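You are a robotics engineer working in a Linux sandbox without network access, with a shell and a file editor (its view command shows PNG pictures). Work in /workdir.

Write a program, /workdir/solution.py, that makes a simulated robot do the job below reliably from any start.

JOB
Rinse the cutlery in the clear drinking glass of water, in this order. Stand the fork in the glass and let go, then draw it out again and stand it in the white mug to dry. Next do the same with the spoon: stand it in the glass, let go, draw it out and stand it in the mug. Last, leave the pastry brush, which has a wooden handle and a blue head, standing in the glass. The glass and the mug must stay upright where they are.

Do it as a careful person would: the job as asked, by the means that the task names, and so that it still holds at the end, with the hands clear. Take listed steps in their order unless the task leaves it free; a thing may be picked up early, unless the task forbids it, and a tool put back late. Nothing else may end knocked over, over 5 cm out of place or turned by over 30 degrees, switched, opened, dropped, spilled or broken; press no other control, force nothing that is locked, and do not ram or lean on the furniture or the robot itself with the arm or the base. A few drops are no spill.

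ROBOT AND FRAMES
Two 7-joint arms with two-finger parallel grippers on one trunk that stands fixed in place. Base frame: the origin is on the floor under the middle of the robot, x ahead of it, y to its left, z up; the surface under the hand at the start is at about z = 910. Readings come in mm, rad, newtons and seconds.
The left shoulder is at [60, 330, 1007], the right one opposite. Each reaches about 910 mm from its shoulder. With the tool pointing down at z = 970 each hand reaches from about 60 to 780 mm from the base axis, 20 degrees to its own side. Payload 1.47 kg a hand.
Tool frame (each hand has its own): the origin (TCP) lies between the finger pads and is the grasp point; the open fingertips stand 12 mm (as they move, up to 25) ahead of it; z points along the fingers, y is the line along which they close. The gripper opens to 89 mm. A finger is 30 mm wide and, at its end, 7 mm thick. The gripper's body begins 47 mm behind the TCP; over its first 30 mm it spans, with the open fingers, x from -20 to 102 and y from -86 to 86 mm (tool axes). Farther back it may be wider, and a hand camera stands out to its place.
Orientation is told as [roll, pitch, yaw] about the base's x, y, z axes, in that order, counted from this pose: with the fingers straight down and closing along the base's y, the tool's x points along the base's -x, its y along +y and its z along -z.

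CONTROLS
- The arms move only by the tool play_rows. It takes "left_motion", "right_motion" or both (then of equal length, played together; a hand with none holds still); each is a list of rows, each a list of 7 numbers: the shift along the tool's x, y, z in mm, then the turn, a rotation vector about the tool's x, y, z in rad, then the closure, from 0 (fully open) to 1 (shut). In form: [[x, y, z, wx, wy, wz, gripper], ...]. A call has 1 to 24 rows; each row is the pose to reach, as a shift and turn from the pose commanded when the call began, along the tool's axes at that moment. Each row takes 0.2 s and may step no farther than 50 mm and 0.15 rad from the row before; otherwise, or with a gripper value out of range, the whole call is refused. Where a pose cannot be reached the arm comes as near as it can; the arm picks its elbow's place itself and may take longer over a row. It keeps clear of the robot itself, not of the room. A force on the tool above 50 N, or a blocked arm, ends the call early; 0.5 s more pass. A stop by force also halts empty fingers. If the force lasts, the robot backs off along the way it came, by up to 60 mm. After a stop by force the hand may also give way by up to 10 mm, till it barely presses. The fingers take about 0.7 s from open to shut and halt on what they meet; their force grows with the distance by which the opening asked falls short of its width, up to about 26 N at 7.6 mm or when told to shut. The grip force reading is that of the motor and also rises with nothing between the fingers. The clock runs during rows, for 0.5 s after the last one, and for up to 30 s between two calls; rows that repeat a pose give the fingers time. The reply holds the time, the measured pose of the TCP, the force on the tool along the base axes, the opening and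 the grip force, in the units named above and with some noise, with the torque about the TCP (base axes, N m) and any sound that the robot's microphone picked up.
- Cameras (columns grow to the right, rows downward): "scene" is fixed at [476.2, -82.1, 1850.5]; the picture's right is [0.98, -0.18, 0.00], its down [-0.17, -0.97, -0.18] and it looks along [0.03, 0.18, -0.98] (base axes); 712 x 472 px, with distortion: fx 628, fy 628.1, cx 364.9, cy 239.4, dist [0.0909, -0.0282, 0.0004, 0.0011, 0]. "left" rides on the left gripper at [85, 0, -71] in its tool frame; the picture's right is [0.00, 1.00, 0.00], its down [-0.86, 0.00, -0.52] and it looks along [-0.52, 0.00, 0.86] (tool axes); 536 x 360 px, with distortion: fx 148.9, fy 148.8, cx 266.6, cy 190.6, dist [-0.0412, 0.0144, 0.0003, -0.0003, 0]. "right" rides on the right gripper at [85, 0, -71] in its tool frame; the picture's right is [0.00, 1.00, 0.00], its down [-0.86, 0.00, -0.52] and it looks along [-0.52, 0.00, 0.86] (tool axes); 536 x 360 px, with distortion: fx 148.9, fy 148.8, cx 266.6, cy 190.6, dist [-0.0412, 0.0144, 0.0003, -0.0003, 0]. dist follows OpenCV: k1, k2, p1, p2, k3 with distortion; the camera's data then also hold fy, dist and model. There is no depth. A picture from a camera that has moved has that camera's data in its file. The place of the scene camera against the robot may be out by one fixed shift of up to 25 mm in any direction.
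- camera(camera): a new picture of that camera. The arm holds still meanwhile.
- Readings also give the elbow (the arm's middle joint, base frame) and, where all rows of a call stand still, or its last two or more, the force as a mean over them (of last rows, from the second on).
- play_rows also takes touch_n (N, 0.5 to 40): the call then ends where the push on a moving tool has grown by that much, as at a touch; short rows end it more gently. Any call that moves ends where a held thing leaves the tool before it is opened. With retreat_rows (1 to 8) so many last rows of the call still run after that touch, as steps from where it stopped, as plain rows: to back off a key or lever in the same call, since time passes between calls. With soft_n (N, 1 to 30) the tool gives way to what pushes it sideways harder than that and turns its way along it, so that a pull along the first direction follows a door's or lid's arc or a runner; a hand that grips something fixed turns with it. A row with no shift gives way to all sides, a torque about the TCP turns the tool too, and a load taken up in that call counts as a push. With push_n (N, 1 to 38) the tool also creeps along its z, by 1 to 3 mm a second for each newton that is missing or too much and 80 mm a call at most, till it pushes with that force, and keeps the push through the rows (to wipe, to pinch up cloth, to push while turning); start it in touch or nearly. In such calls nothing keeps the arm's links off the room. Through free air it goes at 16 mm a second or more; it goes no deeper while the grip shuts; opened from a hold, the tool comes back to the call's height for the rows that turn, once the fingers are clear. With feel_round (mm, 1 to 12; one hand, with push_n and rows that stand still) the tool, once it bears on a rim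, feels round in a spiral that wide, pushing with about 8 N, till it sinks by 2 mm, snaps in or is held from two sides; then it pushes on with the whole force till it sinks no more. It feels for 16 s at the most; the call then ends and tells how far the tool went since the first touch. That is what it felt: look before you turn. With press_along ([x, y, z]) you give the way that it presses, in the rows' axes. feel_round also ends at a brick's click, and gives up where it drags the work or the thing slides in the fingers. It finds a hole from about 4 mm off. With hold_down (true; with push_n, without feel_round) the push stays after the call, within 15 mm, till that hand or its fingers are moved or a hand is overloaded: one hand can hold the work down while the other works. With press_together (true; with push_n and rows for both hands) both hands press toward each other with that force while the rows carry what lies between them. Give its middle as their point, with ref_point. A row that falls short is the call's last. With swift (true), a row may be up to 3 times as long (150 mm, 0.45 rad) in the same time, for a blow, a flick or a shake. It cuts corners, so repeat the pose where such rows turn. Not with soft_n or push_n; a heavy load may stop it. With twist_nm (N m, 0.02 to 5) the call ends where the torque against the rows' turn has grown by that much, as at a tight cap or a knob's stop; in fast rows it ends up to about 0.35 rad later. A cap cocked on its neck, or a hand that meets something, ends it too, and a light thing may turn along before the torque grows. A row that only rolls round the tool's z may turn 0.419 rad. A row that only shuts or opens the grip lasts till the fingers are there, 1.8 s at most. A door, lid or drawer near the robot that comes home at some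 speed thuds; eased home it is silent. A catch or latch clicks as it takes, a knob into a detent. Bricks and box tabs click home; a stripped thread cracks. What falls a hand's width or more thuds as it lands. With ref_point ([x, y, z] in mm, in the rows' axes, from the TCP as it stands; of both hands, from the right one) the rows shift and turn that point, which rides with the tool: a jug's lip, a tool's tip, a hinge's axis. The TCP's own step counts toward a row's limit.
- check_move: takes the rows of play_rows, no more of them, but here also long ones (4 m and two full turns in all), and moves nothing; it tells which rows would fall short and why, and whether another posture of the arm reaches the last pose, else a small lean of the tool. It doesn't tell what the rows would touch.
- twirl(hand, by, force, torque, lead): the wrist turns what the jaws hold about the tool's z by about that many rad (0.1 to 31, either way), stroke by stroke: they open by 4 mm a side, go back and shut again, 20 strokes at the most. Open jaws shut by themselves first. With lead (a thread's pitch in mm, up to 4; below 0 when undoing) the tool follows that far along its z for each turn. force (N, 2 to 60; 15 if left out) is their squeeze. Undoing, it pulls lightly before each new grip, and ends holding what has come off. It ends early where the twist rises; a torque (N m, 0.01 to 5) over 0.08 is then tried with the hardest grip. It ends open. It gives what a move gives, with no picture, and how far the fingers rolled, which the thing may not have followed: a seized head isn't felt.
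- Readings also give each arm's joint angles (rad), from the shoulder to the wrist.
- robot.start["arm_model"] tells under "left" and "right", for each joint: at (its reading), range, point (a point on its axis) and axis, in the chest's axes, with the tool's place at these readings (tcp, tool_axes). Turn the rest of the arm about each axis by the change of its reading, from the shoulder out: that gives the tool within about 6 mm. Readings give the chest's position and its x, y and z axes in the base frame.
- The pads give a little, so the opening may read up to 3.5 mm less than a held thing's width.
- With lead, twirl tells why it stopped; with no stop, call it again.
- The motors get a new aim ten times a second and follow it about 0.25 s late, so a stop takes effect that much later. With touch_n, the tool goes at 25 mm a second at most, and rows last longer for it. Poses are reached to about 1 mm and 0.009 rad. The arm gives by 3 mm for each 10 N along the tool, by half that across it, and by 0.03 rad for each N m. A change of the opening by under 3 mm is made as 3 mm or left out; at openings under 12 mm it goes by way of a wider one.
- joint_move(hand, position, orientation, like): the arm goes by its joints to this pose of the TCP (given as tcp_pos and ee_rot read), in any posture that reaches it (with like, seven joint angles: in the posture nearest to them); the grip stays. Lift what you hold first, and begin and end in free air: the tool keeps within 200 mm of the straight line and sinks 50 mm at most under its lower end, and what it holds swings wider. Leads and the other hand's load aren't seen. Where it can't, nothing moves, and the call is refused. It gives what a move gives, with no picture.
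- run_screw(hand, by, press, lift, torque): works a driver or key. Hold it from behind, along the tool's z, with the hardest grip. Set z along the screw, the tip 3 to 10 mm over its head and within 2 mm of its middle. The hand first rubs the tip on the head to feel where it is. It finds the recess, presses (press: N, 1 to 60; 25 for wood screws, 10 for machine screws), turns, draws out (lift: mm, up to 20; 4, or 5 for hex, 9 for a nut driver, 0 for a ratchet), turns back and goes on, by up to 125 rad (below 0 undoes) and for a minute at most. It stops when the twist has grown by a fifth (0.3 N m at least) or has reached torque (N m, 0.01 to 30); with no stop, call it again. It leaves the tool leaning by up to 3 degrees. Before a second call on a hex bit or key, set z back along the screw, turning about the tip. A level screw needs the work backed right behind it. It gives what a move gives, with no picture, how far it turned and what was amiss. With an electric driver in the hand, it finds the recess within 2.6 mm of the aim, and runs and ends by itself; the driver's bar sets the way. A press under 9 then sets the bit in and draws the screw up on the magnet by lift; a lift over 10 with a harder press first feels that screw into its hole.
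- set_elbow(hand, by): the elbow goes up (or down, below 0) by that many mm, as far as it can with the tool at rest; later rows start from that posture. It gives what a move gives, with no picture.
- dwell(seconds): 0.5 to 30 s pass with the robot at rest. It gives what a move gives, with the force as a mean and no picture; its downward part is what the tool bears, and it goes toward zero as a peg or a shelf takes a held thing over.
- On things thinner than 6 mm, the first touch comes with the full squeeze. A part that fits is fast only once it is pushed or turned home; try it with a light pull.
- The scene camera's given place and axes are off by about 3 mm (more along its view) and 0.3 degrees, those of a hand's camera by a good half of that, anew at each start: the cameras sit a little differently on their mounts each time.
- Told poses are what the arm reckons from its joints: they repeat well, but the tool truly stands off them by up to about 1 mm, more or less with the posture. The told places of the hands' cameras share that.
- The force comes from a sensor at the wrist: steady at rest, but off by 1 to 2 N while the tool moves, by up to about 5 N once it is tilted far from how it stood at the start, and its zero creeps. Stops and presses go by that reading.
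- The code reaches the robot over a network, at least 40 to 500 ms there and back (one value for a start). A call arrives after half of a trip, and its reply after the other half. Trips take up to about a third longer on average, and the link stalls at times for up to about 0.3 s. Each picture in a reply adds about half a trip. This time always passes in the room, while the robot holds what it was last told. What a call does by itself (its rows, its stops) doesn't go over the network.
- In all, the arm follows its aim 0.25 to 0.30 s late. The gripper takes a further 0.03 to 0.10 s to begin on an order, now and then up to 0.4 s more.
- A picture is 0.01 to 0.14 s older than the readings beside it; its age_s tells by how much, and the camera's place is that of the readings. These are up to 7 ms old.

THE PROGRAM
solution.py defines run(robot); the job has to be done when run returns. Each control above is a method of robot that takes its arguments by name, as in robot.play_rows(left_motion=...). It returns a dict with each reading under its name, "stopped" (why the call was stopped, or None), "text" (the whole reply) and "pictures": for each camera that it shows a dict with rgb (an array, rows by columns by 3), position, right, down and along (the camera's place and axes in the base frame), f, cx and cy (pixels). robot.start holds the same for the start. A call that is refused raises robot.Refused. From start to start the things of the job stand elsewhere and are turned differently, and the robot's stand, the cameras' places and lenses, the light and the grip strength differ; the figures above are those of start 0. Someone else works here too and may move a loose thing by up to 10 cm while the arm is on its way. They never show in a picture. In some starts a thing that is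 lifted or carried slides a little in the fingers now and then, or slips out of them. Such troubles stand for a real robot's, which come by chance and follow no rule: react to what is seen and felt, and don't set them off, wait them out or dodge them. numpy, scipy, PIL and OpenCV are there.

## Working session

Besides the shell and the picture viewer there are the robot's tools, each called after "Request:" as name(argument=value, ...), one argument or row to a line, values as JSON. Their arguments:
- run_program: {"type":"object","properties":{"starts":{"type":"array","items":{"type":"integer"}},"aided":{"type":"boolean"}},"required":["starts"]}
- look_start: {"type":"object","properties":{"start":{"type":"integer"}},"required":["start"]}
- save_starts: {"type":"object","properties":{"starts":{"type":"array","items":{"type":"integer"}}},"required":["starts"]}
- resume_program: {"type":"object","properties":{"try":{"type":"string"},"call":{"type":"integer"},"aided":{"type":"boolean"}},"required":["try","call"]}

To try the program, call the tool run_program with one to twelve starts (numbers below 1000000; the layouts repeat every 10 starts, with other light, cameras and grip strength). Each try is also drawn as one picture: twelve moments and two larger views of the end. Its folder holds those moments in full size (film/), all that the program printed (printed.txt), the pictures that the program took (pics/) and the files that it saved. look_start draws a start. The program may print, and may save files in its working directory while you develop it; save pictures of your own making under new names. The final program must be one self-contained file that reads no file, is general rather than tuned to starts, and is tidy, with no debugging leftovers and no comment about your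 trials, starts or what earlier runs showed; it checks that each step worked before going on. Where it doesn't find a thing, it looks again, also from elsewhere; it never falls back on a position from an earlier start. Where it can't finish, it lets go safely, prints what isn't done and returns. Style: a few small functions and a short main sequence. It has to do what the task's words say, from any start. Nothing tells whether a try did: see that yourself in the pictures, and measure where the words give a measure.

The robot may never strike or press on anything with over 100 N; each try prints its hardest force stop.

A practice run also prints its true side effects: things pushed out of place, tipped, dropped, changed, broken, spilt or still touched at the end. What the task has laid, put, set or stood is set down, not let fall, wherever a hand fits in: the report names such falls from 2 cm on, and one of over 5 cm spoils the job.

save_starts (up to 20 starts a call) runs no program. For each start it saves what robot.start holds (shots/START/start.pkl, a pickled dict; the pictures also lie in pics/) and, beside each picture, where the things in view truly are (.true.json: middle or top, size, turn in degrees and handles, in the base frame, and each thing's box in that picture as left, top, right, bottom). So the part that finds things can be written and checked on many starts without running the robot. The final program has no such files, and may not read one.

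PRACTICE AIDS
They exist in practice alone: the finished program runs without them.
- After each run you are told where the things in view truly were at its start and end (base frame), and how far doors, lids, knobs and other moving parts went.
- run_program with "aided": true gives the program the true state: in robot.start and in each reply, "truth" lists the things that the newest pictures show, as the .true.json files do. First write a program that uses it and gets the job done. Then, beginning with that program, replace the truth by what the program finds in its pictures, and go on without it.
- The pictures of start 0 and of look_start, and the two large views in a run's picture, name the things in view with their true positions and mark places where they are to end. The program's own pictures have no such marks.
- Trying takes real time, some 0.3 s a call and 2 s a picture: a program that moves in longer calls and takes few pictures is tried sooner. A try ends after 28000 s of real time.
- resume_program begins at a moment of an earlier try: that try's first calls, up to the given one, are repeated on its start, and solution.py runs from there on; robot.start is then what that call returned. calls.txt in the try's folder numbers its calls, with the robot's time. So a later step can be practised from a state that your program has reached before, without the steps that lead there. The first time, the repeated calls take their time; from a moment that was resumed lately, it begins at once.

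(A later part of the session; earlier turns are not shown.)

Request:
run_program(
  starts=[41,43],
  aided=true,
)

```text
start 41: the program ran to its end; ended at 802 s after 469 calls; force stops 0; side effects: none; picture: runs/010_start41/film.png
truly, at the start (base frame, mm): fork middle [483.0, 56.0, 921.0], turned -94.0 degrees; tumbler top [558.0, 123.0, 922.0], turned -97.0 degrees; mug top [579.0, -134.0, 917.0], turned 18.0 degrees; spoon middle [390.0, 50.0, 919.0], turned -78.0 degrees; pastry brush middle [430.0, -150.0, 916.0], turned -45.0 degrees; tumbler middle [558.0, 123.0, 956.0], turned -97.0 degrees; mug middle [596.0, -129.0, 957.0], turned 18.0 degrees; dish cloth middle [475.0, -368.0, 914.0], its own corners [[355.0, -263.0, 916.0], [370.0, -488.0, 913.0], [596.0, -469.0, 913.0], [580.0, -255.0, 913.0]], 99% lying open; kettle switch middle [633.0, -354.0, 948.0], turned to 0.0 degrees (shut 0.0, open 14.0); kettle lid middle [743.0, -358.0, 1125.0], turned to -0.0 degrees (shut 0.0, open 82.0)
truly, at the end (base frame, mm): fork middle [553.0, -135.0, 998.0], turned 0.0 degrees; tumbler top [561.0, 118.0, 922.0], turned -98.0 degrees; mug top [579.0, -134.0, 917.0], turned 18.0 degrees; spoon middle [545.0, 145.0, 994.0], turned -60.0 degrees; pastry brush middle [430.0, -150.0, 916.0], turned -45.0 degrees; dish cloth middle [475.0, -368.0, 914.0], its own corners [[355.0, -263.0, 916.0], [370.0, -488.0, 913.0], [596.0, -469.0, 913.0], [580.0, -255.0, 913.0]], 99% lying open
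truly, parts that move: kettle switch turns from 0 (shut) to 14 (open) degrees: 0 at the start, 0 to 0 on the way, 0 at the end; kettle lid turns from 0 (shut) to 82 (open) degrees: -0 at the start, -0 to -0 on the way, -0 at the end; top sink unit drawer slides from 0 (shut) to 475 (open) mm: 0 at the start, 0 to 0 on the way, 0 at the end; tap spout turns from 0 (shut) to 60 (open) degrees: 0 at the start, 0 to 0 on the way, 0 at the end; tap lever turns from 0 (shut) to 40 (open) degrees: 0 at the start, 0 to 0 on the way, 0 at the end; second sink unit drawer slides from 0 (shut) to 475 (open) mm: 0 at the start, 0 to 0 on the way, 0 at the end
the right hand missed the spoon
the spoon does not show well in the right hand
the spoon does not show well in the right hand
the spoon does not show in the glass
stopped (right hand): the arm was blocked (forearm on something outside); the commanded pose is now the measured one
the spoon is not where it was
the spoon is not to be seen
the spoon is not to be seen
the spoon is not to be seen
the spoon is not to be seen
the spoon is not to be seen
the spoon is not to be seen; not done: spoon into glass, spoon into mug, pastry brush into glass

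start 43: the program ran to its end; ended at 344 s after 229 calls; force stops 0; side effects: none; picture: runs/010_start43/film.png
truly, at the start (base frame, mm): fork middle [527.0, 226.0, 922.0], turned -140.0 degrees; tumbler top [862.0, 98.0, 922.0], turned 116.0 degrees; spoon middle [390.0, 245.0, 919.0], turned -78.0 degrees; pastry brush middle [400.0, -72.0, 916.0], turned 30.0 degrees; dish cloth middle [475.0, -268.0, 914.0], its own corners [[355.0, -163.0, 916.0], [370.0, -388.0, 913.0], [596.0, -369.0, 913.0], [580.0, -154.0, 913.0]], 99% lying open; mug middle [600.0, -39.0, 957.0], turned -55.0 degrees; kettle switch middle [633.0, -254.0, 948.0], turned to 0.0 degrees (shut 0.0, open 14.0); kettle lid middle [743.0, -258.0, 1125.0], turned to -0.0 degrees (shut 0.0, open 82.0); kettle middle [728.0, -282.0, 1024.0], turned -120.0 degrees; top sink unit drawer middle [575.0, -178.0, 787.0], slid to 0.0 (shut 0.0, open 475.0)
truly, at the end (base frame, mm): fork middle [564.0, -29.0, 998.0], turned 20.0 degrees; tumbler top [864.0, 97.0, 922.0], turned 116.0 degrees; mug top [590.0, -24.0, 917.0], turned -55.0 degrees; spoon middle [390.0, 245.0, 919.0], turned -78.0 degrees; pastry brush middle [400.0, -72.0, 916.0], turned 30.0 degrees; dish cloth middle [475.0, -268.0, 914.0], its own corners [[355.0, -163.0, 916.0], [370.0, -388.0, 913.0], [596.0, -369.0, 913.0], [580.0, -154.0, 913.0]], 99% lying open
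truly, parts that move: kettle switch turns from 0 (shut) to 14 (open) degrees: 0 at the start, 0 to 0 on the way, 0 at the end; kettle lid turns from 0 (shut) to 82 (open) degrees: -0 at the start, -0 to -0 on the way, -0 at the end; top sink unit drawer slides from 0 (shut) to 475 (open) mm: 0 at the start, 0 to 0 on the way, 0 at the end; tap lever turns from 0 (shut) to 40 (open) degrees: 0 at the start, 0 to 0 on the way, 0 at the end; tap spout turns from 0 (shut) to 60 (open) degrees: 0 at the start, 0 to 0 on the way, 0 at the end; second sink unit drawer slides from 0 (shut) to 475 (open) mm: 0 at the start, 0 to 0 on the way, 0 at the end
the fork does not show well in the left hand
the fork does not show well in the left hand
the fork does not show well in the left hand
the fork does not show in the glass
the fork does not show in the mug
the fork is not where it was
the fork is not where it was
the left arm has no clear way
the left arm has no clear way
the left arm has no clear way
the left arm has no clear way
the left arm has no clear way
the left arm has no clear way
the left arm has no clear way
the left arm has no clear way
the left arm has no clear way; not done: fork into mug, spoon into glass, spoon into mug, pastry brush into glass
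```

```bash
cd /workdir/dev; wc -l p*.py; cat p1_geom.py p2_kin.py p3_things.py p3b_view.py
```

```text
   81 p1_geom.py
   90 p2_kin.py
  143 p3_things.py
  103 p3b_view.py
   36 p3c_fit.py
  244 p4_arm.py
   35 p5_aided.py
  145 p5_see.py
  240 p6_job.py
   31 p7_test.py
  118 p9_dev.py
 1266 total
import copy
import itertools

import cv2
import numpy as np
from scipy.spatial.transform import Rotation

COUNTER = 910.0
TOOL_DOWN = np.diag([-1.0, 1.0, -1.0, 1.0])


class Trouble(Exception):
    """A step did not work."""


# ---------------------------------------------------------------- poses (4 x 4, mm)

def shift(x=0.0, y=0.0, z=0.0):
    pose = np.eye(4)
    pose[:3, 3] = x, y, z
    return pose


def turn(axes, *degrees):
    pose = np.eye(4)
    pose[:3, :3] = Rotation.from_euler(axes, np.squeeze(degrees), degrees=True).as_matrix()
    return pose


def shifts(x=0.0, y=0.0, z=0.0):
    offsets = np.stack(np.broadcast_arrays(x, y, z), -1)
    poses = np.tile(np.eye(4), (len(offsets), 1, 1))
    poses[:, :3, 3] = offsets
    return poses


def turns(axis, degrees):
    poses = np.tile(np.eye(4), (len(degrees), 1, 1))
    poses[:, :3, :3] = Rotation.from_euler(axis, np.c_[degrees], degrees=True).as_matrix()
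    return poses


def inverse(pose):
    return np.linalg.inv(pose)


def place(poses, points):
    """The points, given in each of the poses' frames, in the outer frame."""
    return points @ np.swapaxes(poses[..., :3, :3], -1, -2) + poses[..., None, :3, 3]


def rotation_vector(matrices):
    return Rotation.from_matrix(matrices[..., :3, :3]).as_rotvec()


def between(a, b, share):
    """The pose at that share of the way from a to b."""
    pose = a + (b - a) * share
    step = rotation_vector(inverse(a) @ b) * share
    pose[..., :3, :3] = a[..., :3, :3] @ Rotation.from_rotvec(step).as_matrix()
    return pose


def gap(a, b):
    """Distance (mm) and angle (rad) between two poses."""
    step = inverse(a) @ b
    return np.linalg.norm(step[:3, 3]), np.linalg.norm(rotation_vector(step))


def aimed(point, heading, pitch):
    """Tool pose with the fingers swung up from straight down toward a heading, camera on top."""
    return shift(*point) @ turn("ZY", heading + 180, pitch) @ TOOL_DOWN


def bearing(vector):
    return np.degrees(np.arctan2(vector[1], vector[0]))



def shortfall(value, wanted):
    return np.maximum(wanted - value, 0)

# ---------------------------------------------------------------- arm model

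def hand_balls(opening):
    """Balls (x, y, z, radius) that cover the gripper, in the tool frame."""
    half = opening / 2
    balls = [(-45, 0, -100, 24), (88, 0, -82, 24), (58, 0, -107, 12)]
    balls += [(0, 0, z, 45) for z in (-170, -215, -262)]
    for side in (-1, 1):
        balls += [(x, side * (half + 4), z, 8) for x in (-8, 8) for z in (17, 2, -13)]
        balls += [(0, side * (half + 16), -30, 15), (0, side * (39 + 0.75 * half), -45 - half / 2, 15)]
        balls += [(0, side * 23, z, radius) for z, radius in ((-70, 30), (-100, 32), (-130, 35))]
    return np.array(balls, float)


class Chain:
    """Kinematics of one arm, for many postures at once."""

    def __init__(self, model, chest):
        self.at = np.array(model["at"])
        self.low, self.high = np.array(model["range"]).T
        self.points = np.array(model["point"]) + chest
        self.axes = np.array(model["axis"]) / np.linalg.norm(model["axis"], axis=1)[:, None]
        self.tool = shift(*np.add(model["tcp"], chest))
        self.tool[:3, :3] = Rotation.from_matrix(np.transpose(model["tool_axes"])).as_matrix()
        self.twists = np.zeros((7, 4, 4))
        self.twists[:, :3, :3] = np.cross(np.eye(3), self.axes[:, None])
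        self.twists[:, :3, 3] = np.cross(self.points, self.axes)
        shoulder, top, elbow, wrist = self.points[[0, 2, 3, 5]]
        upper, fore = top - shoulder, self.axes[4] * ((wrist - elbow) @ self.axes[4])
        out_elbow, out_wrist = np.sign(shoulder[1]) * self.axes[[3, 5]]
        cover = [(1, shoulder, 80), (1, shoulder + 0.45 * upper, 65), (2, shoulder + 0.75 * upper + 50 * out_elbow, 65),
                 (2, elbow + 95 * out_elbow, 62), (3, elbow + 15 * out_elbow, 65), (3, wrist - 0.8 * fore, 65),
                 (3, wrist - 0.8 * fore + 85 * out_elbow, 55),
                 (4, wrist - 0.52 * fore + 15 * out_wrist, 58), (4, wrist - 0.26 * fore + 70 * out_wrist, 50),
                 (4, wrist + 65 * out_wrist, 55), (5, wrist, 56)]
        self.cover_links, self.cover_points, self.cover_radii = (np.array(column) for column in zip(*cover))

    def links(self, q):
        angle = (q - self.at)[..., None, None]
        steps = np.eye(4) + np.sin(angle) * self.twists + (1 - np.cos(angle)) * (self.twists @ self.twists)
        return np.stack(list(itertools.accumulate(np.moveaxis(steps, -3, 0), np.matmul)), -3)

    def pose(self, q):
        return self.links(q)[..., 6, :, :] @ self.tool

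    def solve(self, goals, q, rounds):
        """Move the postures onto the goal poses by least joint motion; also tells what is left."""
        for _ in range(rounds):
            links = self.links(q)
            tool = links[:, 6] @ self.tool
            miss = np.c_[goals[:, :3, 3] - tool[:, :3, 3], 200 * rotation_vector(goals @ inverse(tool))]
            axes = (links[..., :3, :3] @ self.axes[..., None])[..., 0]
            levers = tool[:, None, :3, 3] - place(links, self.points[:, None])[:, :, 0]
            effect = np.concatenate([np.cross(axes, levers), 200 * axes], 2)
            damped = effect.swapaxes(1, 2) @ effect + 100 * np.eye(6)
            step = (effect @ np.linalg.solve(damped, miss[..., None]))[..., 0]
            q = q + step / np.maximum(1, np.abs(step).max(1, keepdims=True) / 0.4)
        return q, np.linalg.norm(miss, axis=1)

    def first_guess(self, goals, swivel):
        """Elbow-up postures that face the goals, with the hand rolled about right."""
        q = np.tile([0.0, 0.1, 0.0, 1.5, 0.0, 1.2, 0.0], (len(goals), 1))
        wrist = place(goals, np.array([[0, 0, -240.0]]))[:, 0] - self.points[0]
        q[:, 0] = np.arctan2(wrist[:, 1], wrist[:, 0]) * self.axes[0, 2] - swivel
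        q[:, 2] = swivel
        left = inverse(self.pose(q)) @ goals
        roll = np.arctan2(left[:, 1, 0] - left[:, 0, 1], left[:, 0, 0] + left[:, 1, 1])
        q[:, 6] = roll * np.sign(self.axes[6] @ self.tool[:3, 2])
        return q

    def follow(self, ways, swivel):
        """Postures along each way (a row of poses) and whether the way can be followed."""
        q, miss = self.solve(ways[:, 0], self.first_guess(ways[:, 0], swivel), 25)
        q[:, 6] = (q[:, 6] + np.pi) % (2 * np.pi) - np.pi
        postures, fine = [q], miss < 1
        for k, share in itertools.product(range(1, ways.shape[1]), (1 / 3, 2 / 3, 1)):
            q, miss = self.solve(between(ways[:, k - 1], ways[:, k], share), q, 5)
            fine &= (miss < 1) & (np.abs(q - postures[-1]).max(1) < 0.7)
            postures.append(q)
        return np.stack(postures, 1), fine

    def balls(self, q, at_tool):
        """Balls that cover the arm in these postures; at_tool ride in the tool frame."""
        links = self.links(q)
        centres = np.concatenate([place(links[..., self.cover_links, :, :], self.cover_points[:, None])[..., 0, :],
                                  place(links[..., 6, :, :] @ self.tool, at_tool[:, :3])], -2)
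        radii = np.r_[self.cover_radii, at_tool[:, 3]]
        return np.concatenate([centres, np.broadcast_to(radii[:, None], centres.shape[:-1] + (1,))], -1)



# ---------------------------------------------------------------- the things

def strokes(line, edge=0, rise=0, warm=0, dark=0):
    """Rows (start, end, weights) that trace a line, with the weight of each clue that is sought along it."""
    return np.c_[line[:-1], line[1:], np.tile([edge, rise, warm, dark], (len(line) - 1, 1))]


class Thing:
    def __init__(self, name, sure):
        self.name = name
        self.sure = sure      # the grade from which a match counts
        self.pose = None      # in the base frame, while no hand holds it
        self.lost = True      # whether it has to be sought
        self.sought = 0       # how many outlooks have been tried for it
        self.vessel = None    # the vessel that it stands in

    @property
    def centre(self):
        return self.pose[:2, 3]


class Utensil(Thing):
    """Own frame: x runs from the handle to the head, z = 0 is the top that it lies on."""

    half_turn = 180

    def __init__(self, name, sure, neck, thickness, stations):
        super().__init__(name, sure)
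        self.neck, self.dropped = neck, False
        stations = np.array(stations, float)
        self.along = np.linspace(stations[0, 0], stations[-1, 0], 60)
        self.half, self.edge, keel = (np.interp(self.along, stations[:, 0], stations[:, k]) for k in (1, 2, 3))
        corners = [self.line(side * self.half, self.edge + face * thickness / 2) for side in (-1, 1) for face in (-1, 1)]
        self.sections = np.stack(corners + [self.line(0, keel - thickness / 2)], 1)
        self.spine = self.line(0, self.edge)
        self.balls = np.c_[self.spine, self.half + 4][np.linspace(2, 57, 11).astype(int)]
        self.marks = None

    def line(self, y, z):
        return np.stack(np.broadcast_arrays(self.along, y, z), 1)

    def at(self, along):
        return np.array([along, 0, np.interp(along, self.along, self.edge)])

    def width(self, along):
        return 2 * np.interp(along, self.along, self.half)

    def balls_at(self, pose):
        return np.c_[place(pose, self.balls[:, :3]), self.balls[:, 3]]

    def outline(self, eye):
        """Strokes of its silhouette and marks, seen from a point of its own frame."""
        across = np.cross(np.gradient(self.spine, axis=0), self.spine - eye)
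        reach = (self.sections * across[:, None]).sum(2)
        one, other = (self.sections[np.arange(60), pick(reach, 1)] for pick in (np.argmin, np.argmax))
        ends = np.linspace(other[0], one[0], 4), np.linspace(one[-1], other[-1], 2 + int(self.half[-1]))
        edges = np.vstack([strokes(line, edge=1, rise=0.5) for line in (one, other[::-1], *ends)])
        edges[edges[:, 0] > 20, 6] = 3
        return np.vstack([edges, self.marks])

    def handle_outline(self, eye):
        outline = self.outline(eye)
        return outline[outline[:, 0] < -5]


class Vessel(Thing):
    """Own frame: on the counter, under its axis."""

    half_turn = 0

    def __init__(self, name, sure, radius, floor, rim, bores, rings):
        super().__init__(name, sure)
        self.radius, self.floor, self.rim, self.bores = radius, COUNTER + floor, COUNTER + rim, bores
        circle = np.exp(2j * np.pi * np.arange(61) / 60)
        self.rings = np.vstack([strokes(np.c_[r * circle.real, r * circle.imag, np.full(61, rim)], **clues)
                                for r, clues in rings.items()])

    def bore(self, z):
        return np.interp(z, (self.floor, self.rim), self.bores)

    def outline(self, eye):
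        return self.rings


def make_utensils():
    """A station is a place along the utensil, its half width, and the heights of its edge and keel."""
    fork = Utensil("fork", 0.43, -5, 2.4, [
        (-97.5, 2, 1.2, 1.2), (-94, 4.5, 1.4, 1.4), (-88, 5, 2, 2), (-50, 4.6, 6, 6), (-10, 3.4, 10, 10),
        (10, 2.8, 11, 11), (18, 3.2, 10, 10), (26, 6.5, 8, 8), (36, 10.8, 4.5, 4.5), (45, 12, 2, 2),
        (53, 12.2, 1.2, 1.2), (65, 12, 3.5, 3.5), (80, 11.6, 10.5, 10.5), (97.5, 11, 21, 21)])
    spoon = Utensil("spoon", 0.43, 5, 2.2, [
        (-94.5, 2, 1.2, 1.2), (-91, 5, 1.5, 1.5), (-85, 5.5, 2.2, 2.2), (-26, 4.4, 11, 11), (10, 3.1, 16, 16),
        (22, 2.7, 17, 17), (31, 2.8, 15, 15), (34, 6, 13.5, 11), (38, 11.5, 12.5, 6.5), (48, 17, 12, 2.5),
        (62, 19.3, 12.5, 1), (78, 15.7, 13.5, 4), (89, 9, 14.5, 9), (94.5, 2, 15, 15)])
    brush = Utensil("pastry brush", 0.6, 0, 9, [
        (-103.5, 3, 5, 5), (-100, 7.5, 5, 5), (-94, 9.2, 5, 5), (-30, 8.6, 5, 5), (5, 10.5, 5, 5), (39, 14, 5, 5),
        (41, 17.5, 5.5, 5.5), (103, 17, 5.5, 5.5)])
    for steel in (fork, spoon):
        flanks = [strokes(steel.line(side * (steel.half + 8), steel.edge)[:34], dark=-0.7) for side in (-1, 1)]
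        beyond = [strokes(steel.spine[end] + np.outer(np.arange(8, 42, 3), (way, 0, 0)), edge=-2, dark=-1.5)
                  for end, way in ((0, -1), (-1, 1))]
        steel.marks = np.vstack([strokes(steel.spine[:38], dark=0.5)] + flanks + beyond)
    brush.marks = np.vstack([strokes(brush.spine[:42], warm=2.5), strokes(brush.spine[43:], warm=-5)])
    return fork, spoon, brush


def make_vessels():
    glass = Vessel("glass", 0.5, 42, 12, 92, (31, 37), {37: {"rise": -1}, 40.5: {"rise": 1}})
    mug = Vessel("mug", 0.6, 58, 7, 95, (34, 35), {34.5: {"rise": 1}, 39.5: {"edge": 0.6}})
    return glass, mug


def leaning(utensil, vessel, lean, face, margin):
    """Pose on the floor of a vessel at the origin, head toward its +x wall; and the gap left at the rim."""
    pose = turn("YX", 90 - lean, face)
    points = place(pose, utensil.sections.reshape(-1, 3))
    rise = vessel.floor - points[:, 2].min()
    x, y, z = points[points[:, 2] + rise < vessel.rim + 2].T
    reach = np.sqrt(vessel.bore(z + rise) ** 2 - y ** 2)
    ahead = (reach - x).min() - margin
    return shift(ahead, 0, rise) @ pose, (reach + x + ahead).min()


def resting(utensil, vessel, face, margin=0.0):
    """Pose leant so far that it comes within the margin of the rim."""
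    poses = (leaning(utensil, vessel, lean, face, margin) for lean in np.arange(55, 10, -0.5))
    return next(pose for pose, spare in poses if spare > margin)


def way_in(utensil, vessel, lean, face):
    """Poses over the rim, on the floor, and leant to the rim, for a vessel at the origin."""
    spare = leaning(utensil, vessel, lean, face, 0)[1]
    down = leaning(utensil, vessel, lean, face, np.clip(0.3 * spare, 4, 10))[0]
    over = shift(z=vessel.rim - vessel.floor + 28) @ down
    over[0, 3] -= place(over, utensil.spine[-8:]).mean(0)[0]
    return np.array([over, down, shift(z=1) @ resting(utensil, vessel, face, 2.5)])


def stance(pose):
    """The heading of a utensil, and its face: 0 if it is the right side up, else 180."""
    return bearing(pose[:3, 0]), 0 if pose[2, 2] > 0 else 180


# ---------------------------------------------------------------- matching outlines in pictures

class View:
    """A picture as maps: edge direction (2), brightness slope (2), warm colour, darkness, and being in sight."""

    def __init__(self, picture, arms):
        self.lens = picture
        self.eye = np.array(picture["position"], float)
        self.frame = np.eye(4)
        self.frame[:3] = np.array([picture[axis] for axis in ("right", "down", "along")]) @ shift(*-self.eye)[:3]
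        rgb = cv2.GaussianBlur(picture["rgb"].astype(np.float32), (0, 0), 0.7)
        slope = cv2.Scharr(rgb, -1, 1, 0) + 1j * cv2.Scharr(rgb, -1, 0, 1)
        power = (np.abs(slope) ** 2).mean(2)
        power += 20 * np.quantile(power, 0.3) + 1
        edge, rise = (slope ** 2).mean(2) / power, slope.mean(2) / np.sqrt(power)
        warm = np.log((rgb[..., 0] + 8) / (rgb[..., 2] + 8))
        warm = np.tanh((warm - np.median(warm)) / 0.4)
        self.grey = rgb.mean(2) + 8
        around = cv2.medianBlur(np.uint8(rgb.mean(2)), 61) + 8.0
        dark = np.tanh(np.log(around / self.grey) / 0.25).clip(-0.3)
        maps = np.dstack([edge.real, edge.imag, rise.real, rise.imag, warm, dark, np.ones_like(dark)])
        self.maps = {0: np.float32(maps * self.past(arms)[..., None])}

    def past(self, balls):
        """Mask of the pixels that look past the balls."""
        row, column = np.indices(self.grey.shape)[:, 1::4, 1::4]
        rays = np.dstack([column - self.lens["cx"], row - self.lens["cy"], np.full(row.shape, self.lens["f"])])
        centres = place(self.frame, balls[:, :3])
        grazing = (centres ** 2).sum(1) - balls[:, 3] ** 2
        ahead = rays / np.linalg.norm(rays, axis=2, keepdims=True) @ centres[grazing > 0].T
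        return cv2.resize(np.float32((ahead < np.sqrt(grazing[grazing > 0])).all(2)), self.grey.shape[::-1])

    def since(self, before):
        """This view with only the slim things that were not there in an earlier one from the same place."""
        change = 100 * np.log(self.grey / before.grey)
        change -= cv2.medianBlur(np.uint8(np.clip(change + 128.5, 0, 255)), 31) - 128.0
        change = np.float32(np.tanh((change / (5 * np.median(np.abs(change)) + 2)) ** 2))
        maps = self.maps[0].copy()
        maps[..., :2] *= cv2.dilate(change, np.ones((3, 3)))[..., None]
        maps[..., 2:4] = 0
        maps[..., 5] = change * maps[..., 6]
        view = copy.copy(self)
        view.maps = {0: maps}
        return view

    def pixels(self, poses, points):
        """Where the points of each pose show, as column + 1j * row."""
        x, y, z = np.moveaxis(place(np.float32(self.frame @ poses), np.float32(points)), -1, 0)
        k1, k2, p1, p2, k3, f, fy, cx, cy = map(float, [*self.lens["dist"], *map(self.lens.get, ("f", "fy", "cx", "cy"))])
        x, y = (np.clip(v / np.maximum(z, 1), -3, 3) for v in (x, y))
        r = np.minimum(x * x + y * y, 6)
        bulge = 1 + r * (k1 + r * (k2 + r * k3)) + 2 * (p1 * y + p2 * x)
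        return cx + f * (x * bulge + p2 * r) + 1j * (cy + fy * (y * bulge + p1 * r))

    def match(self, outline, poses, blur):
        """Summed evidence for the outline at each pose, blurred by so many mm, and the most that there could be."""
        depth = place(self.frame @ poses[len(poses) // 2], outline[:, :3])[:, 2].mean()
        blur = round(2 * blur * self.lens["f"] / max(depth, 100)) / 2
        if blur not in self.maps:
            self.maps[blur] = cv2.GaussianBlur(self.maps[0], (0, 0), blur)
        start, end = self.pixels(poses, outline[:, :3]), self.pixels(poses, outline[:, 3:6])
        middle, length = np.complex64(start + end) / 2, np.abs(end - start) + 1e-6
        normal = 1j * (end - start) / length
        seen = cv2.remap(self.maps[blur], middle.real.copy(), middle.imag.copy(), cv2.INTER_LINEAR)
        clues = (seen[..., 0] * (normal ** 2).real + seen[..., 1] * (normal ** 2).imag,
                 seen[..., 2] * normal.real + seen[..., 3] * normal.imag, seen[..., 4], seen[..., 5])
        length, weights = np.minimum(length, 2.5), np.float32(outline[:, 6:])
        found = sum((length * clue) @ weight for clue, weight in zip(clues, weights.T))
        return found, (length * (0.25 + 0.75 * seen[..., 6]) + 0.05) @ np.abs(weights).sum(1)


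def grade(outline_from, views, poses, blur, stride=1):
    """For each pose, the share of the possible evidence that the views hold."""
    sums = 0
    for view in views:
        outline = outline_from(place(inverse(poses[len(poses) // 2]), view.eye[None])[0])[::stride]
        parts = np.array_split(poses, 1 + len(poses) // 4000)
        sums = sums + np.hstack([view.match(outline, part, blur) for part in parts])
    return sums[0] / sums[1]


def search(outline_from, views, posed, spans, steps, pull=0.0, seeds=5):
    """Fits (grade, pose), best first, among posed(*values); the values keep within their spans, pulled toward zero."""
    def judge(values, blur, stride=1):
        far = (values / np.maximum(spans, steps)) ** 2
        return grade(outline_from, views, posed(*values.T), blur, stride) - pull * far.sum(1) - (far > 1.5).any(1)

    steps, random = np.array(steps, float), np.random.default_rng(0)
    grid = np.meshgrid(*(np.arange(-(span // step), span // step + 1) * step for span, step in zip(spans, steps)))
    grid = np.stack(grid, -1).reshape(-1, len(steps))
    coarse, fits = judge(grid, 3, 3), []
    for _ in range(seeds):
        best = grid[coarse.argmax()]
        coarse[(np.abs(grid - best) < 2.5 * steps).all(1)] = -9
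        for size, blur in ((1, 2), (0.6, 1.2), (0.4, 0.7), (0.25, 0), (0.15, 0), (0.1, 0)):
            tries = best + size * steps * random.normal(size=(151, len(steps)))
            tries[75] = best
            fine = judge(tries, blur)
            best = tries[fine.argmax()]
        fits.append((fine.max(), posed(*best[:, None])[0]))
    return sorted(fits, key=lambda fit: -fit[0])
```

```bash
cd /workdir/dev; cat p4_arm.py p5_see.py
```

```text
# ---------------------------------------------------------------- keeping clear

FAR = 9000
ROOM = {"counter": ((230, -FAR, 0), (FAR, FAR, COUNTER)),
        "cupboards": ((520, -FAR, 1420), (FAR, FAR, FAR)),
        "cupboard light": ((600, -FAR, 1398), (FAR, FAR, FAR)),
        "tap": ((640, 370, 0), (FAR, FAR, 1270)),
        "kettle": ((570, -FAR, 0), (FAR, -175, 1160)),
        "side wall": ((-FAR, -FAR, 0), (FAR, -518, FAR)),
        "head": ((-FAR, -90, 0), (60, 90, FAR))}


def clearance(balls, vessels, others, touching=False):
    """Least gap of each posture's balls to the room, the vessels and other balls; touching lets slim parts meet the counter."""
    centres = np.float32(balls[..., :3])
    gaps = np.full(centres.shape[:-1], np.inf, np.float32)
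    for name, (low, high) in ROOM.items():
        out = np.maximum(np.float32(low) - centres, centres - np.float32(high))
        away = np.linalg.norm(np.maximum(out, 0), axis=-1) + np.minimum(out.max(-1), 0)
        gaps = np.minimum(gaps, away + 50 * (balls[..., 3] < 24) if touching and name == "counter" else away)
    for vessel in vessels:
        side = np.linalg.norm(centres[..., :2] - vessel.centre, axis=-1) - vessel.radius
        above = centres[..., 2] - vessel.rim
        away = np.hypot(np.maximum(side, 0), np.maximum(above, 0)) + np.minimum(np.maximum(side, above), 0)
        gaps = np.minimum(gaps, away)
    others = np.float32(others)
    squares = (centres ** 2).sum(-1)[..., None] + (others[:, :3] ** 2).sum(-1) - 2 * centres @ others[:, :3].T
    gaps = np.minimum(gaps, (np.sqrt(np.maximum(squares, 0)) - others[:, 3]).min(-1))
    return (gaps - balls[..., 3]).min(-1)


# ---------------------------------------------------------------- one arm

JOINT_STEP = np.array([0.35, 0.28, 0.35, 0.35, 0.6, 0.5, 0.9])
CARRYING_SPACE = (460, -60, 0), (800, 130, 1080)


class Arm(Chain):
    def __init__(self, cell, side):
        super().__init__(cell.state["arm_model"][side], cell.state["chest position"])
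        self.cell, self.side = cell, side
        self.opening = 89.0   # as last asked for
        self.parked = False
        self.load = None      # the utensil in the fingers
        self.hold = None      # its pose in the tool frame
        self.fumbles = 0      # setbacks since it was taken

    def read(self, name):
        return np.array(self.cell.state[f"{self.side}_{name}"], float)

    @property
    def q(self):
        return self.read("joint angles")

    @property
    def tcp(self):
        return shift(*self.read("tcp_pos")) @ turn("xyz", *np.degrees(self.read("ee_rot"))) @ TOOL_DOWN

    @property
    def other(self):
        return self.cell.right if self.side == "left" else self.cell.left

    def hand(self):
        return hand_balls(float(self.read("gripper_width")))

    def riding(self):
        return np.vstack([self.hand(), self.load.balls_at(self.hold)]) if self.load else self.hand()

    def body(self):
        """Balls that cover the arm as it stands, without its load."""
        hand = self.hand()
        return np.vstack([self.balls(self.q, hand[:0]), np.c_[place(self.tcp, hand[:, :3]), hand[:, 3]]])

    def around(self):
        """Balls that cover the utensils and the other arm with its load."""
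        return np.vstack([self.cell.loose_balls(), self.other.balls(self.other.q, self.other.riding())])

    def rate(self, ways, at_tool, others, touching=False):
        """Cost of each way (a row of tool poses), infinite unless it can be followed clear of all; and its postures."""
        costs, chosen = np.full(len(ways), np.inf), np.zeros((len(ways), 3 * ways.shape[1] - 2, 7))
        for swivel in (0.0, 0.5, -0.5):
            postures, fine = self.follow(ways, swivel)
            slack = np.minimum(postures - self.low, self.high - postures).min((1, 2))
            usable = np.flatnonzero(fine & (slack > 0.12))
            q = postures[usable]
            room = clearance(self.balls(q, at_tool), self.cell.placed_vessels(), others, touching).min(1)
            cost = (np.where(room < 3, np.inf, (shortfall(room, 30) / 10) ** 2) + 8 * shortfall(slack[usable], 0.45)
                    + 10 * shortfall(q[..., 3].min(1), 0.8) + 10 * shortfall(np.abs(q[..., 5]).min(1), 0.3)
                    + 2 * np.abs(np.diff(q, axis=1)).sum(1).max(1) + 0.4 * np.linalg.norm(q[:, 0] - self.q, axis=1) + abs(swivel))
            better = cost < costs[usable]
            costs[usable[better]], chosen[usable[better]] = cost[better], q[better]
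        return costs, chosen

    def go(self, ways, dislike, at_tool, others, touching=False):
        """Travel to the start of the best way that can be reached; tells its number and postures."""
        costs, postures = self.rate(np.array(ways), at_tool, others, touching)
        costs += dislike + self.cell.setbacks * self.cell.random.random(len(costs))
        for _ in range(6):
            best = costs.argmin()
            if np.isinf(costs[best]):
                break
            if self.travel(postures[best, 0]):
                return best, postures[best]
            if self.other.load or self.other.parked:
                costs[np.abs(postures[:, 0] - postures[best, 0]).max(1) < 0.4] = np.inf
            else:
                self.other.park()
        raise Trouble(f"the {self.side} arm has no clear way")

    def park(self):
        if not self.parked:
            side = np.sign(self.points[0, 1])
            ways = [[aimed((250, side * 330, 1190), -side * heading, 25)] for heading in (30, 45)]
            self.go(ways, [0, 1], self.riding(), self.cell.loose_balls())
            self.parked = True

    def travel(self, goal):
        """Go through free air to a posture; tells whether it got there."""
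        for _ in range(3):
            corners = self.route(goal)
            if corners is None:
                return False
            if all(self.swing(q) for a, b in zip(corners, corners[1:])
                   for q in np.linspace(a, b, 2 + int(np.max(np.abs(b - a) / JOINT_STEP)))[1:]):
                return True
        return False

    def swing(self, q):
        """One short move by the joints; tells whether the arm took that posture."""
        pose = self.pose(q)
        angles = Rotation.from_matrix((pose @ TOOL_DOWN)[:3, :3]).as_euler("xyz")
        try:
            self.call("joint_move", hand=self.side, position=pose[:3, 3].tolist(), orientation=angles.tolist(), like=q.tolist())
        except self.cell.robot.Refused:
            return False
        return np.abs(self.q - q).max() < 0.45

    def route(self, goal):
        """Corner postures of a clear joint path to the goal, or None."""
        others, riding, vessels = self.around(), self.riding(), self.cell.placed_vessels()
        ends = clearance(self.balls(np.array([self.q, goal]), riding), vessels, others)
        if ends[1] < 3:
            return None
        ramp = 3 * np.arange(-1, 32)
        wanted = np.minimum(30, np.minimum(ends[0] + ramp, ends[1] + ramp[::-1]))

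        def judge(corners):
            steps = np.linspace(corners[:, :-1], corners[:, 1:], 11, axis=2).reshape(len(corners), -1, 7)
            balls = self.balls(steps, riding)
            room = clearance(balls, vessels, others)
            lack = shortfall(room, wanted)
            cost = np.linalg.norm(np.diff(corners, axis=1), axis=2).sum(1) + lack.max(1) / 2 + lack.mean(1)
            if self.load:
                carried = balls[:, :, -6, :3]
                cost += np.linalg.norm(carried - np.clip(carried, *CARRYING_SPACE), axis=2).mean(1) / 15
            best = cost.argmin()
            return corners[best], lack[best].max(), room[best].min()

        corners, lack, room = judge(np.linspace(self.q, goal, 4)[None])
        if lack < 1 and (not self.load or np.abs(goal - self.q).max() < 0.5):
            return corners[[0, -1]]
        for attempt in range(20):
            variants = np.repeat(corners[None], 50, 0)
            variants[1:, 1:3] = np.clip(self.jostled(corners[1:3], 49), self.low + 0.15, self.high - 0.15)
            corners, lack, room = judge(variants)
            if lack < 3 and attempt >= 3:
                break
        return corners if room >= min(8, ends.min() - 3) else None

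    def jostled(self, postures, count):
        """Random variants of a pair of postures, some joints turned and the tool shifted."""
        random = self.cell.random

        def noise(size, spread):
            shared, own = random.normal(size=(count, 1, size)), random.normal(size=(count, 2, size))
            return spread * random.random((count, 1, 1)) ** 2 * (shared + 0.7 * own)

        q = (postures + noise(7, 0.5)).reshape(-1, 7)
        goals = self.pose(q)
        goals[:, :3, 3] = (self.pose(postures)[:, :3, 3] + noise(3, 120)).reshape(-1, 3)
        return self.solve(goals, q, 3)[0].reshape(count, 2, 7)

    def move(self, *poses, step=15.0, touch=None):
        """Go straight through the poses; with touch (N), tell whether it met something."""
        path = [self.tcp]
        for pose in poses:
            start = path[-1]
            length, angle = gap(start, pose)
            count = int(max(length, 150 * angle) / step) + 1
            path += [between(start, pose, (k + 1) / count) for k in range(count)]
        for k in range(1, len(path), 24):
            steps = inverse(self.tcp) @ np.array(path[k:k + 24])
            if self.rows(np.c_[steps[:, :3, 3], rotation_vector(steps)], **({"touch_n": touch} if touch else {})):
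                return True
        if gap(self.tcp, path[-1])[0] > 6:
            raise Trouble(f"the {self.side} arm fell short")
        return False

    def grip(self, opening):
        self.opening = opening
        self.rows(np.zeros((3, 6)))
        return float(self.read("gripper_width"))

    def rows(self, steps, **options):
        closure = np.full(len(steps), 1 - self.opening / 89)
        return self.call("play_rows", **{f"{self.side}_motion": np.c_[steps, closure].tolist()}, **options)

    def call(self, control, **arguments):
        """Run a control; tells whether it ended at a touch."""
        self.cell.state = getattr(self.cell.robot, control)(**arguments)
        self.parked = False
        for arm in (self, self.other):
            if arm.load and arm.read("gripper_width") < 0.8:
                raise Trouble(f"the {arm.lose().name} slipped out")
        stopped = self.cell.state["stopped"]
        if stopped and "as much as was asked" not in stopped:
            raise Trouble(stopped)
        return bool(stopped)

    def take(self, utensil, pose):
        """Shut the fingers on the utensil, which stands at that pose and which they centre."""
        hold = inverse(self.tcp) @ pose
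        if not 1.5 < self.grip(0) < utensil.width(inverse(hold)[0, 3]) + 10:
            raise Trouble(f"the {self.side} hand missed the {utensil.name}")
        self.hold = shift(hold[0, 3], 0, hold[2, 3]) @ turn("YX", -np.degrees(np.arctan2(hold[2, 0], hold[0, 0])), 0 if hold[1, 1] > 0 else 180)
        self.load, self.fumbles = utensil, 0
        utensil.pose, utensil.vessel, utensil.sought = None, None, 0

    def let_go(self, opening):
        utensil, self.load = self.load, None
        self.grip(opening)
        return utensil

    def lose(self):
        """Note that the utensil has fallen, perhaps into the vessel under its head."""
        utensil, self.load = self.load, None
        pose = self.tcp @ self.hold
        utensil.lost = utensil.dropped = True
        for vessel in self.cell.placed_vessels():
            if np.linalg.norm(place(pose, utensil.spine)[-8, :2] - vessel.centre) < 45:
                set_standing(utensil, vessel, *stance(pose))
        return utensil


# ---------------------------------------------------------------- finding things

OUTLOOKS = ("scene", None), ("left", (720, 80)), ("right", (470, -30)), ("left", (470, 160)), ("right", (700, -70))
WORK_MIDDLE, WORK_SPAN = (580, 30), 330


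class Cell:
    """The robot and what it knows of the things around it."""

    def __init__(self, robot):
        self.robot, self.state = robot, robot.start
        self.random, self.setbacks = np.random.default_rng(0), 0
        self.arms = self.left, self.right = Arm(self, "left"), Arm(self, "right")
        self.utensils = self.fork, self.spoon, self.brush = make_utensils()
        self.vessels = self.glass, self.mug = make_vessels()

    def placed_vessels(self):
        return [vessel for vessel in self.vessels if vessel.pose is not None]

    def loose_balls(self, but=None):
        placed = [utensil for utensil in self.utensils if utensil.pose is not None and utensil is not but]
        return np.vstack([utensil.balls_at(utensil.pose) for utensil in placed] + [(0, 0, 0, 1)])

    def look(self, camera):
        picture = self.robot.camera(camera=camera)["pictures"][camera]
        return View(picture, np.vstack([arm.body() for arm in self.arms]))


def fits_on_counter(thing, views, centre, span, seeds):
    def posed(x, y, heading):
        return shifts(centre[0] + x, centre[1] + y, COUNTER) @ turns("Z", heading)
    return search(thing.outline, views, posed, (span, span, thing.half_turn), (7, 7, 6), seeds=seeds)


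def find(cell, thing, views, span):
    """Look for a thing on the counter within a span of where it was; tells whether it was found."""
    rivals = [other for other in (cell.vessels if thing in cell.vessels else cell.utensils) if other is not thing]
    centre = WORK_MIDDLE if span == WORK_SPAN else thing.centre

    def trust(fit):
        return fit[0] * (1.15 if not thing.lost and np.linalg.norm(fit[1][:2, 3] - centre) < 30 else 1)

    for mark, pose in sorted(fits_on_counter(thing, views, centre, span, 3 + span // 25), key=trust, reverse=True):
        if trust((mark, pose)) < thing.sure:
            break
        if all(fits_on_counter(rival, views, pose[:2, 3], 15, 3)[0][0] < mark for rival in rivals):
            thing.pose, thing.lost, thing.vessel = pose, False, None
            return True
    return False


def refind(cell, thing, views):
    """Look for a thing that someone may have moved; tells how far it is from where it was."""
    was = thing.centre
    if not find(cell, thing, views, 125):
        thing.lost = True
        raise Trouble(f"the {thing.name} is not where it was")
    return np.linalg.norm(thing.centre - was)


def set_standing(utensil, vessel, heading, face):
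    utensil.vessel = vessel
    utensil.pose = shift(*vessel.centre) @ turn("Z", heading) @ resting(utensil, vessel, face)


def find_standing(utensil, view, span):
    """Look for the handle over the rim of its vessel; tells whether it is there."""
    heading, face = stance(utensil.pose)
    set_standing(utensil, utensil.vessel, heading, face)
    axis, foot = shift(*utensil.vessel.centre), utensil.pose @ shift(*utensil.spine[-1])

    def posed(swing, tilt):
        return axis @ turns("Z", swing) @ inverse(axis) @ foot @ turns("Y", tilt) @ inverse(foot) @ utensil.pose

    mark, pose = search(utensil.handle_outline, [view], posed, (span, 4), (3, 2), pull=0.02)[0]
    utensil.lost = mark < 0.2
    if not utensil.lost and abs((stance(pose)[0] - heading + 180) % 360 - 180) > 8:
        set_standing(utensil, utensil.vessel, *stance(pose))
    return not utensil.lost


def see_hold(arm, view):
    """Correct the pose of the held utensil, which may have slid or swivelled between the pads."""
    utensil, tool, fits = arm.load, arm.tcp, []
    flipped = [arm.hold @ shift(z=utensil.edge.max()) @ turn("X", 180)] if utensil.dropped else []
    for hold in [arm.hold] + flipped:
        pads = tool @ shift(*-hold[:3, 3]) @ hold

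        def posed(along, across, swivel):
            return pads @ shifts(along, 0, across) @ turns("Y", swivel) @ inverse(pads) @ tool @ hold

        fits += search(utensil.outline, [view], posed, (65, 12, 40), (5, 4, 2), pull=0.04)
    mark, pose = max(fits, key=lambda fit: fit[0])
    if mark < 0.2 and arm.fumbles < 3:
        raise Trouble(f"the {utensil.name} does not show well in the {arm.side} hand")
    arm.hold, utensil.dropped = inverse(tool) @ pose, False


def lookout(target, heading, distance, rise):
    """Tool pose whose camera sees the target, clear of its own fingers, from that far and that many degrees above."""
    return aimed(target, heading, 90 - rise) @ shift(z=-distance) @ turn("Y", 18) @ shift(-85, 0, 71)


def outlook(cell, camera, spot):
    """A view of the counter from the scene camera, or from a hand over a spot."""
    for arm in cell.arms:
        if not arm.load and arm.side != camera:
            arm.park()
    if spot:
        arm = getattr(cell, camera)
        ways = [[lookout((*spot, COUNTER), heading, 400, rise)] for heading in range(-90, 91, 15) for rise in (55, 70)]
        arm.go(ways, 0, arm.riding(), cell.loose_balls())
    return cell.look(camera)


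def seek(cell, thing):
    """Look for a thing from one outlook after the other."""
    for _ in OUTLOOKS:
        camera, spot = OUTLOOKS[thing.sought % len(OUTLOOKS)]
        thing.sought += 1
        if spot and getattr(cell, camera).load:
            continue
        view = outlook(cell, camera, spot)
        if (spot and thing.vessel and find_standing(thing, view, 180)) or find(cell, thing, [view], WORK_SPAN):
            return
    raise Trouble(f"the {thing.name} is not to be seen")


def show(arm, pose, postures, target):
    """Have the other hand look from the side while this one carries its utensil to a pose; tells the view."""
    cell, helper = arm.cell, arm.other
    facing = bearing((pose @ arm.hold)[:3, 0])
    ways, dislike = [], []
    for heading, distance, rise in itertools.product(range(-135, 136, 15), (200, 250, 310, 380), (22, 35, 48)):
        ways.append([lookout(target, heading, distance, rise)])
        dislike.append(distance / 50 + 8 * np.cos(np.radians(heading - facing)) ** 2 + abs(rise - 35) / 15)
    busy = arm.balls(postures[::3], np.vstack([hand_balls(45), arm.load.balls_at(arm.hold)])).reshape(-1, 4)
    helper.go(ways, dislike, helper.hand(), np.vstack([cell.loose_balls(), busy]))
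    before = cell.look(helper.side)
    arm.move(pose)
    view = cell.look(helper.side)
    see_hold(arm, view.since(before))
    return view
```

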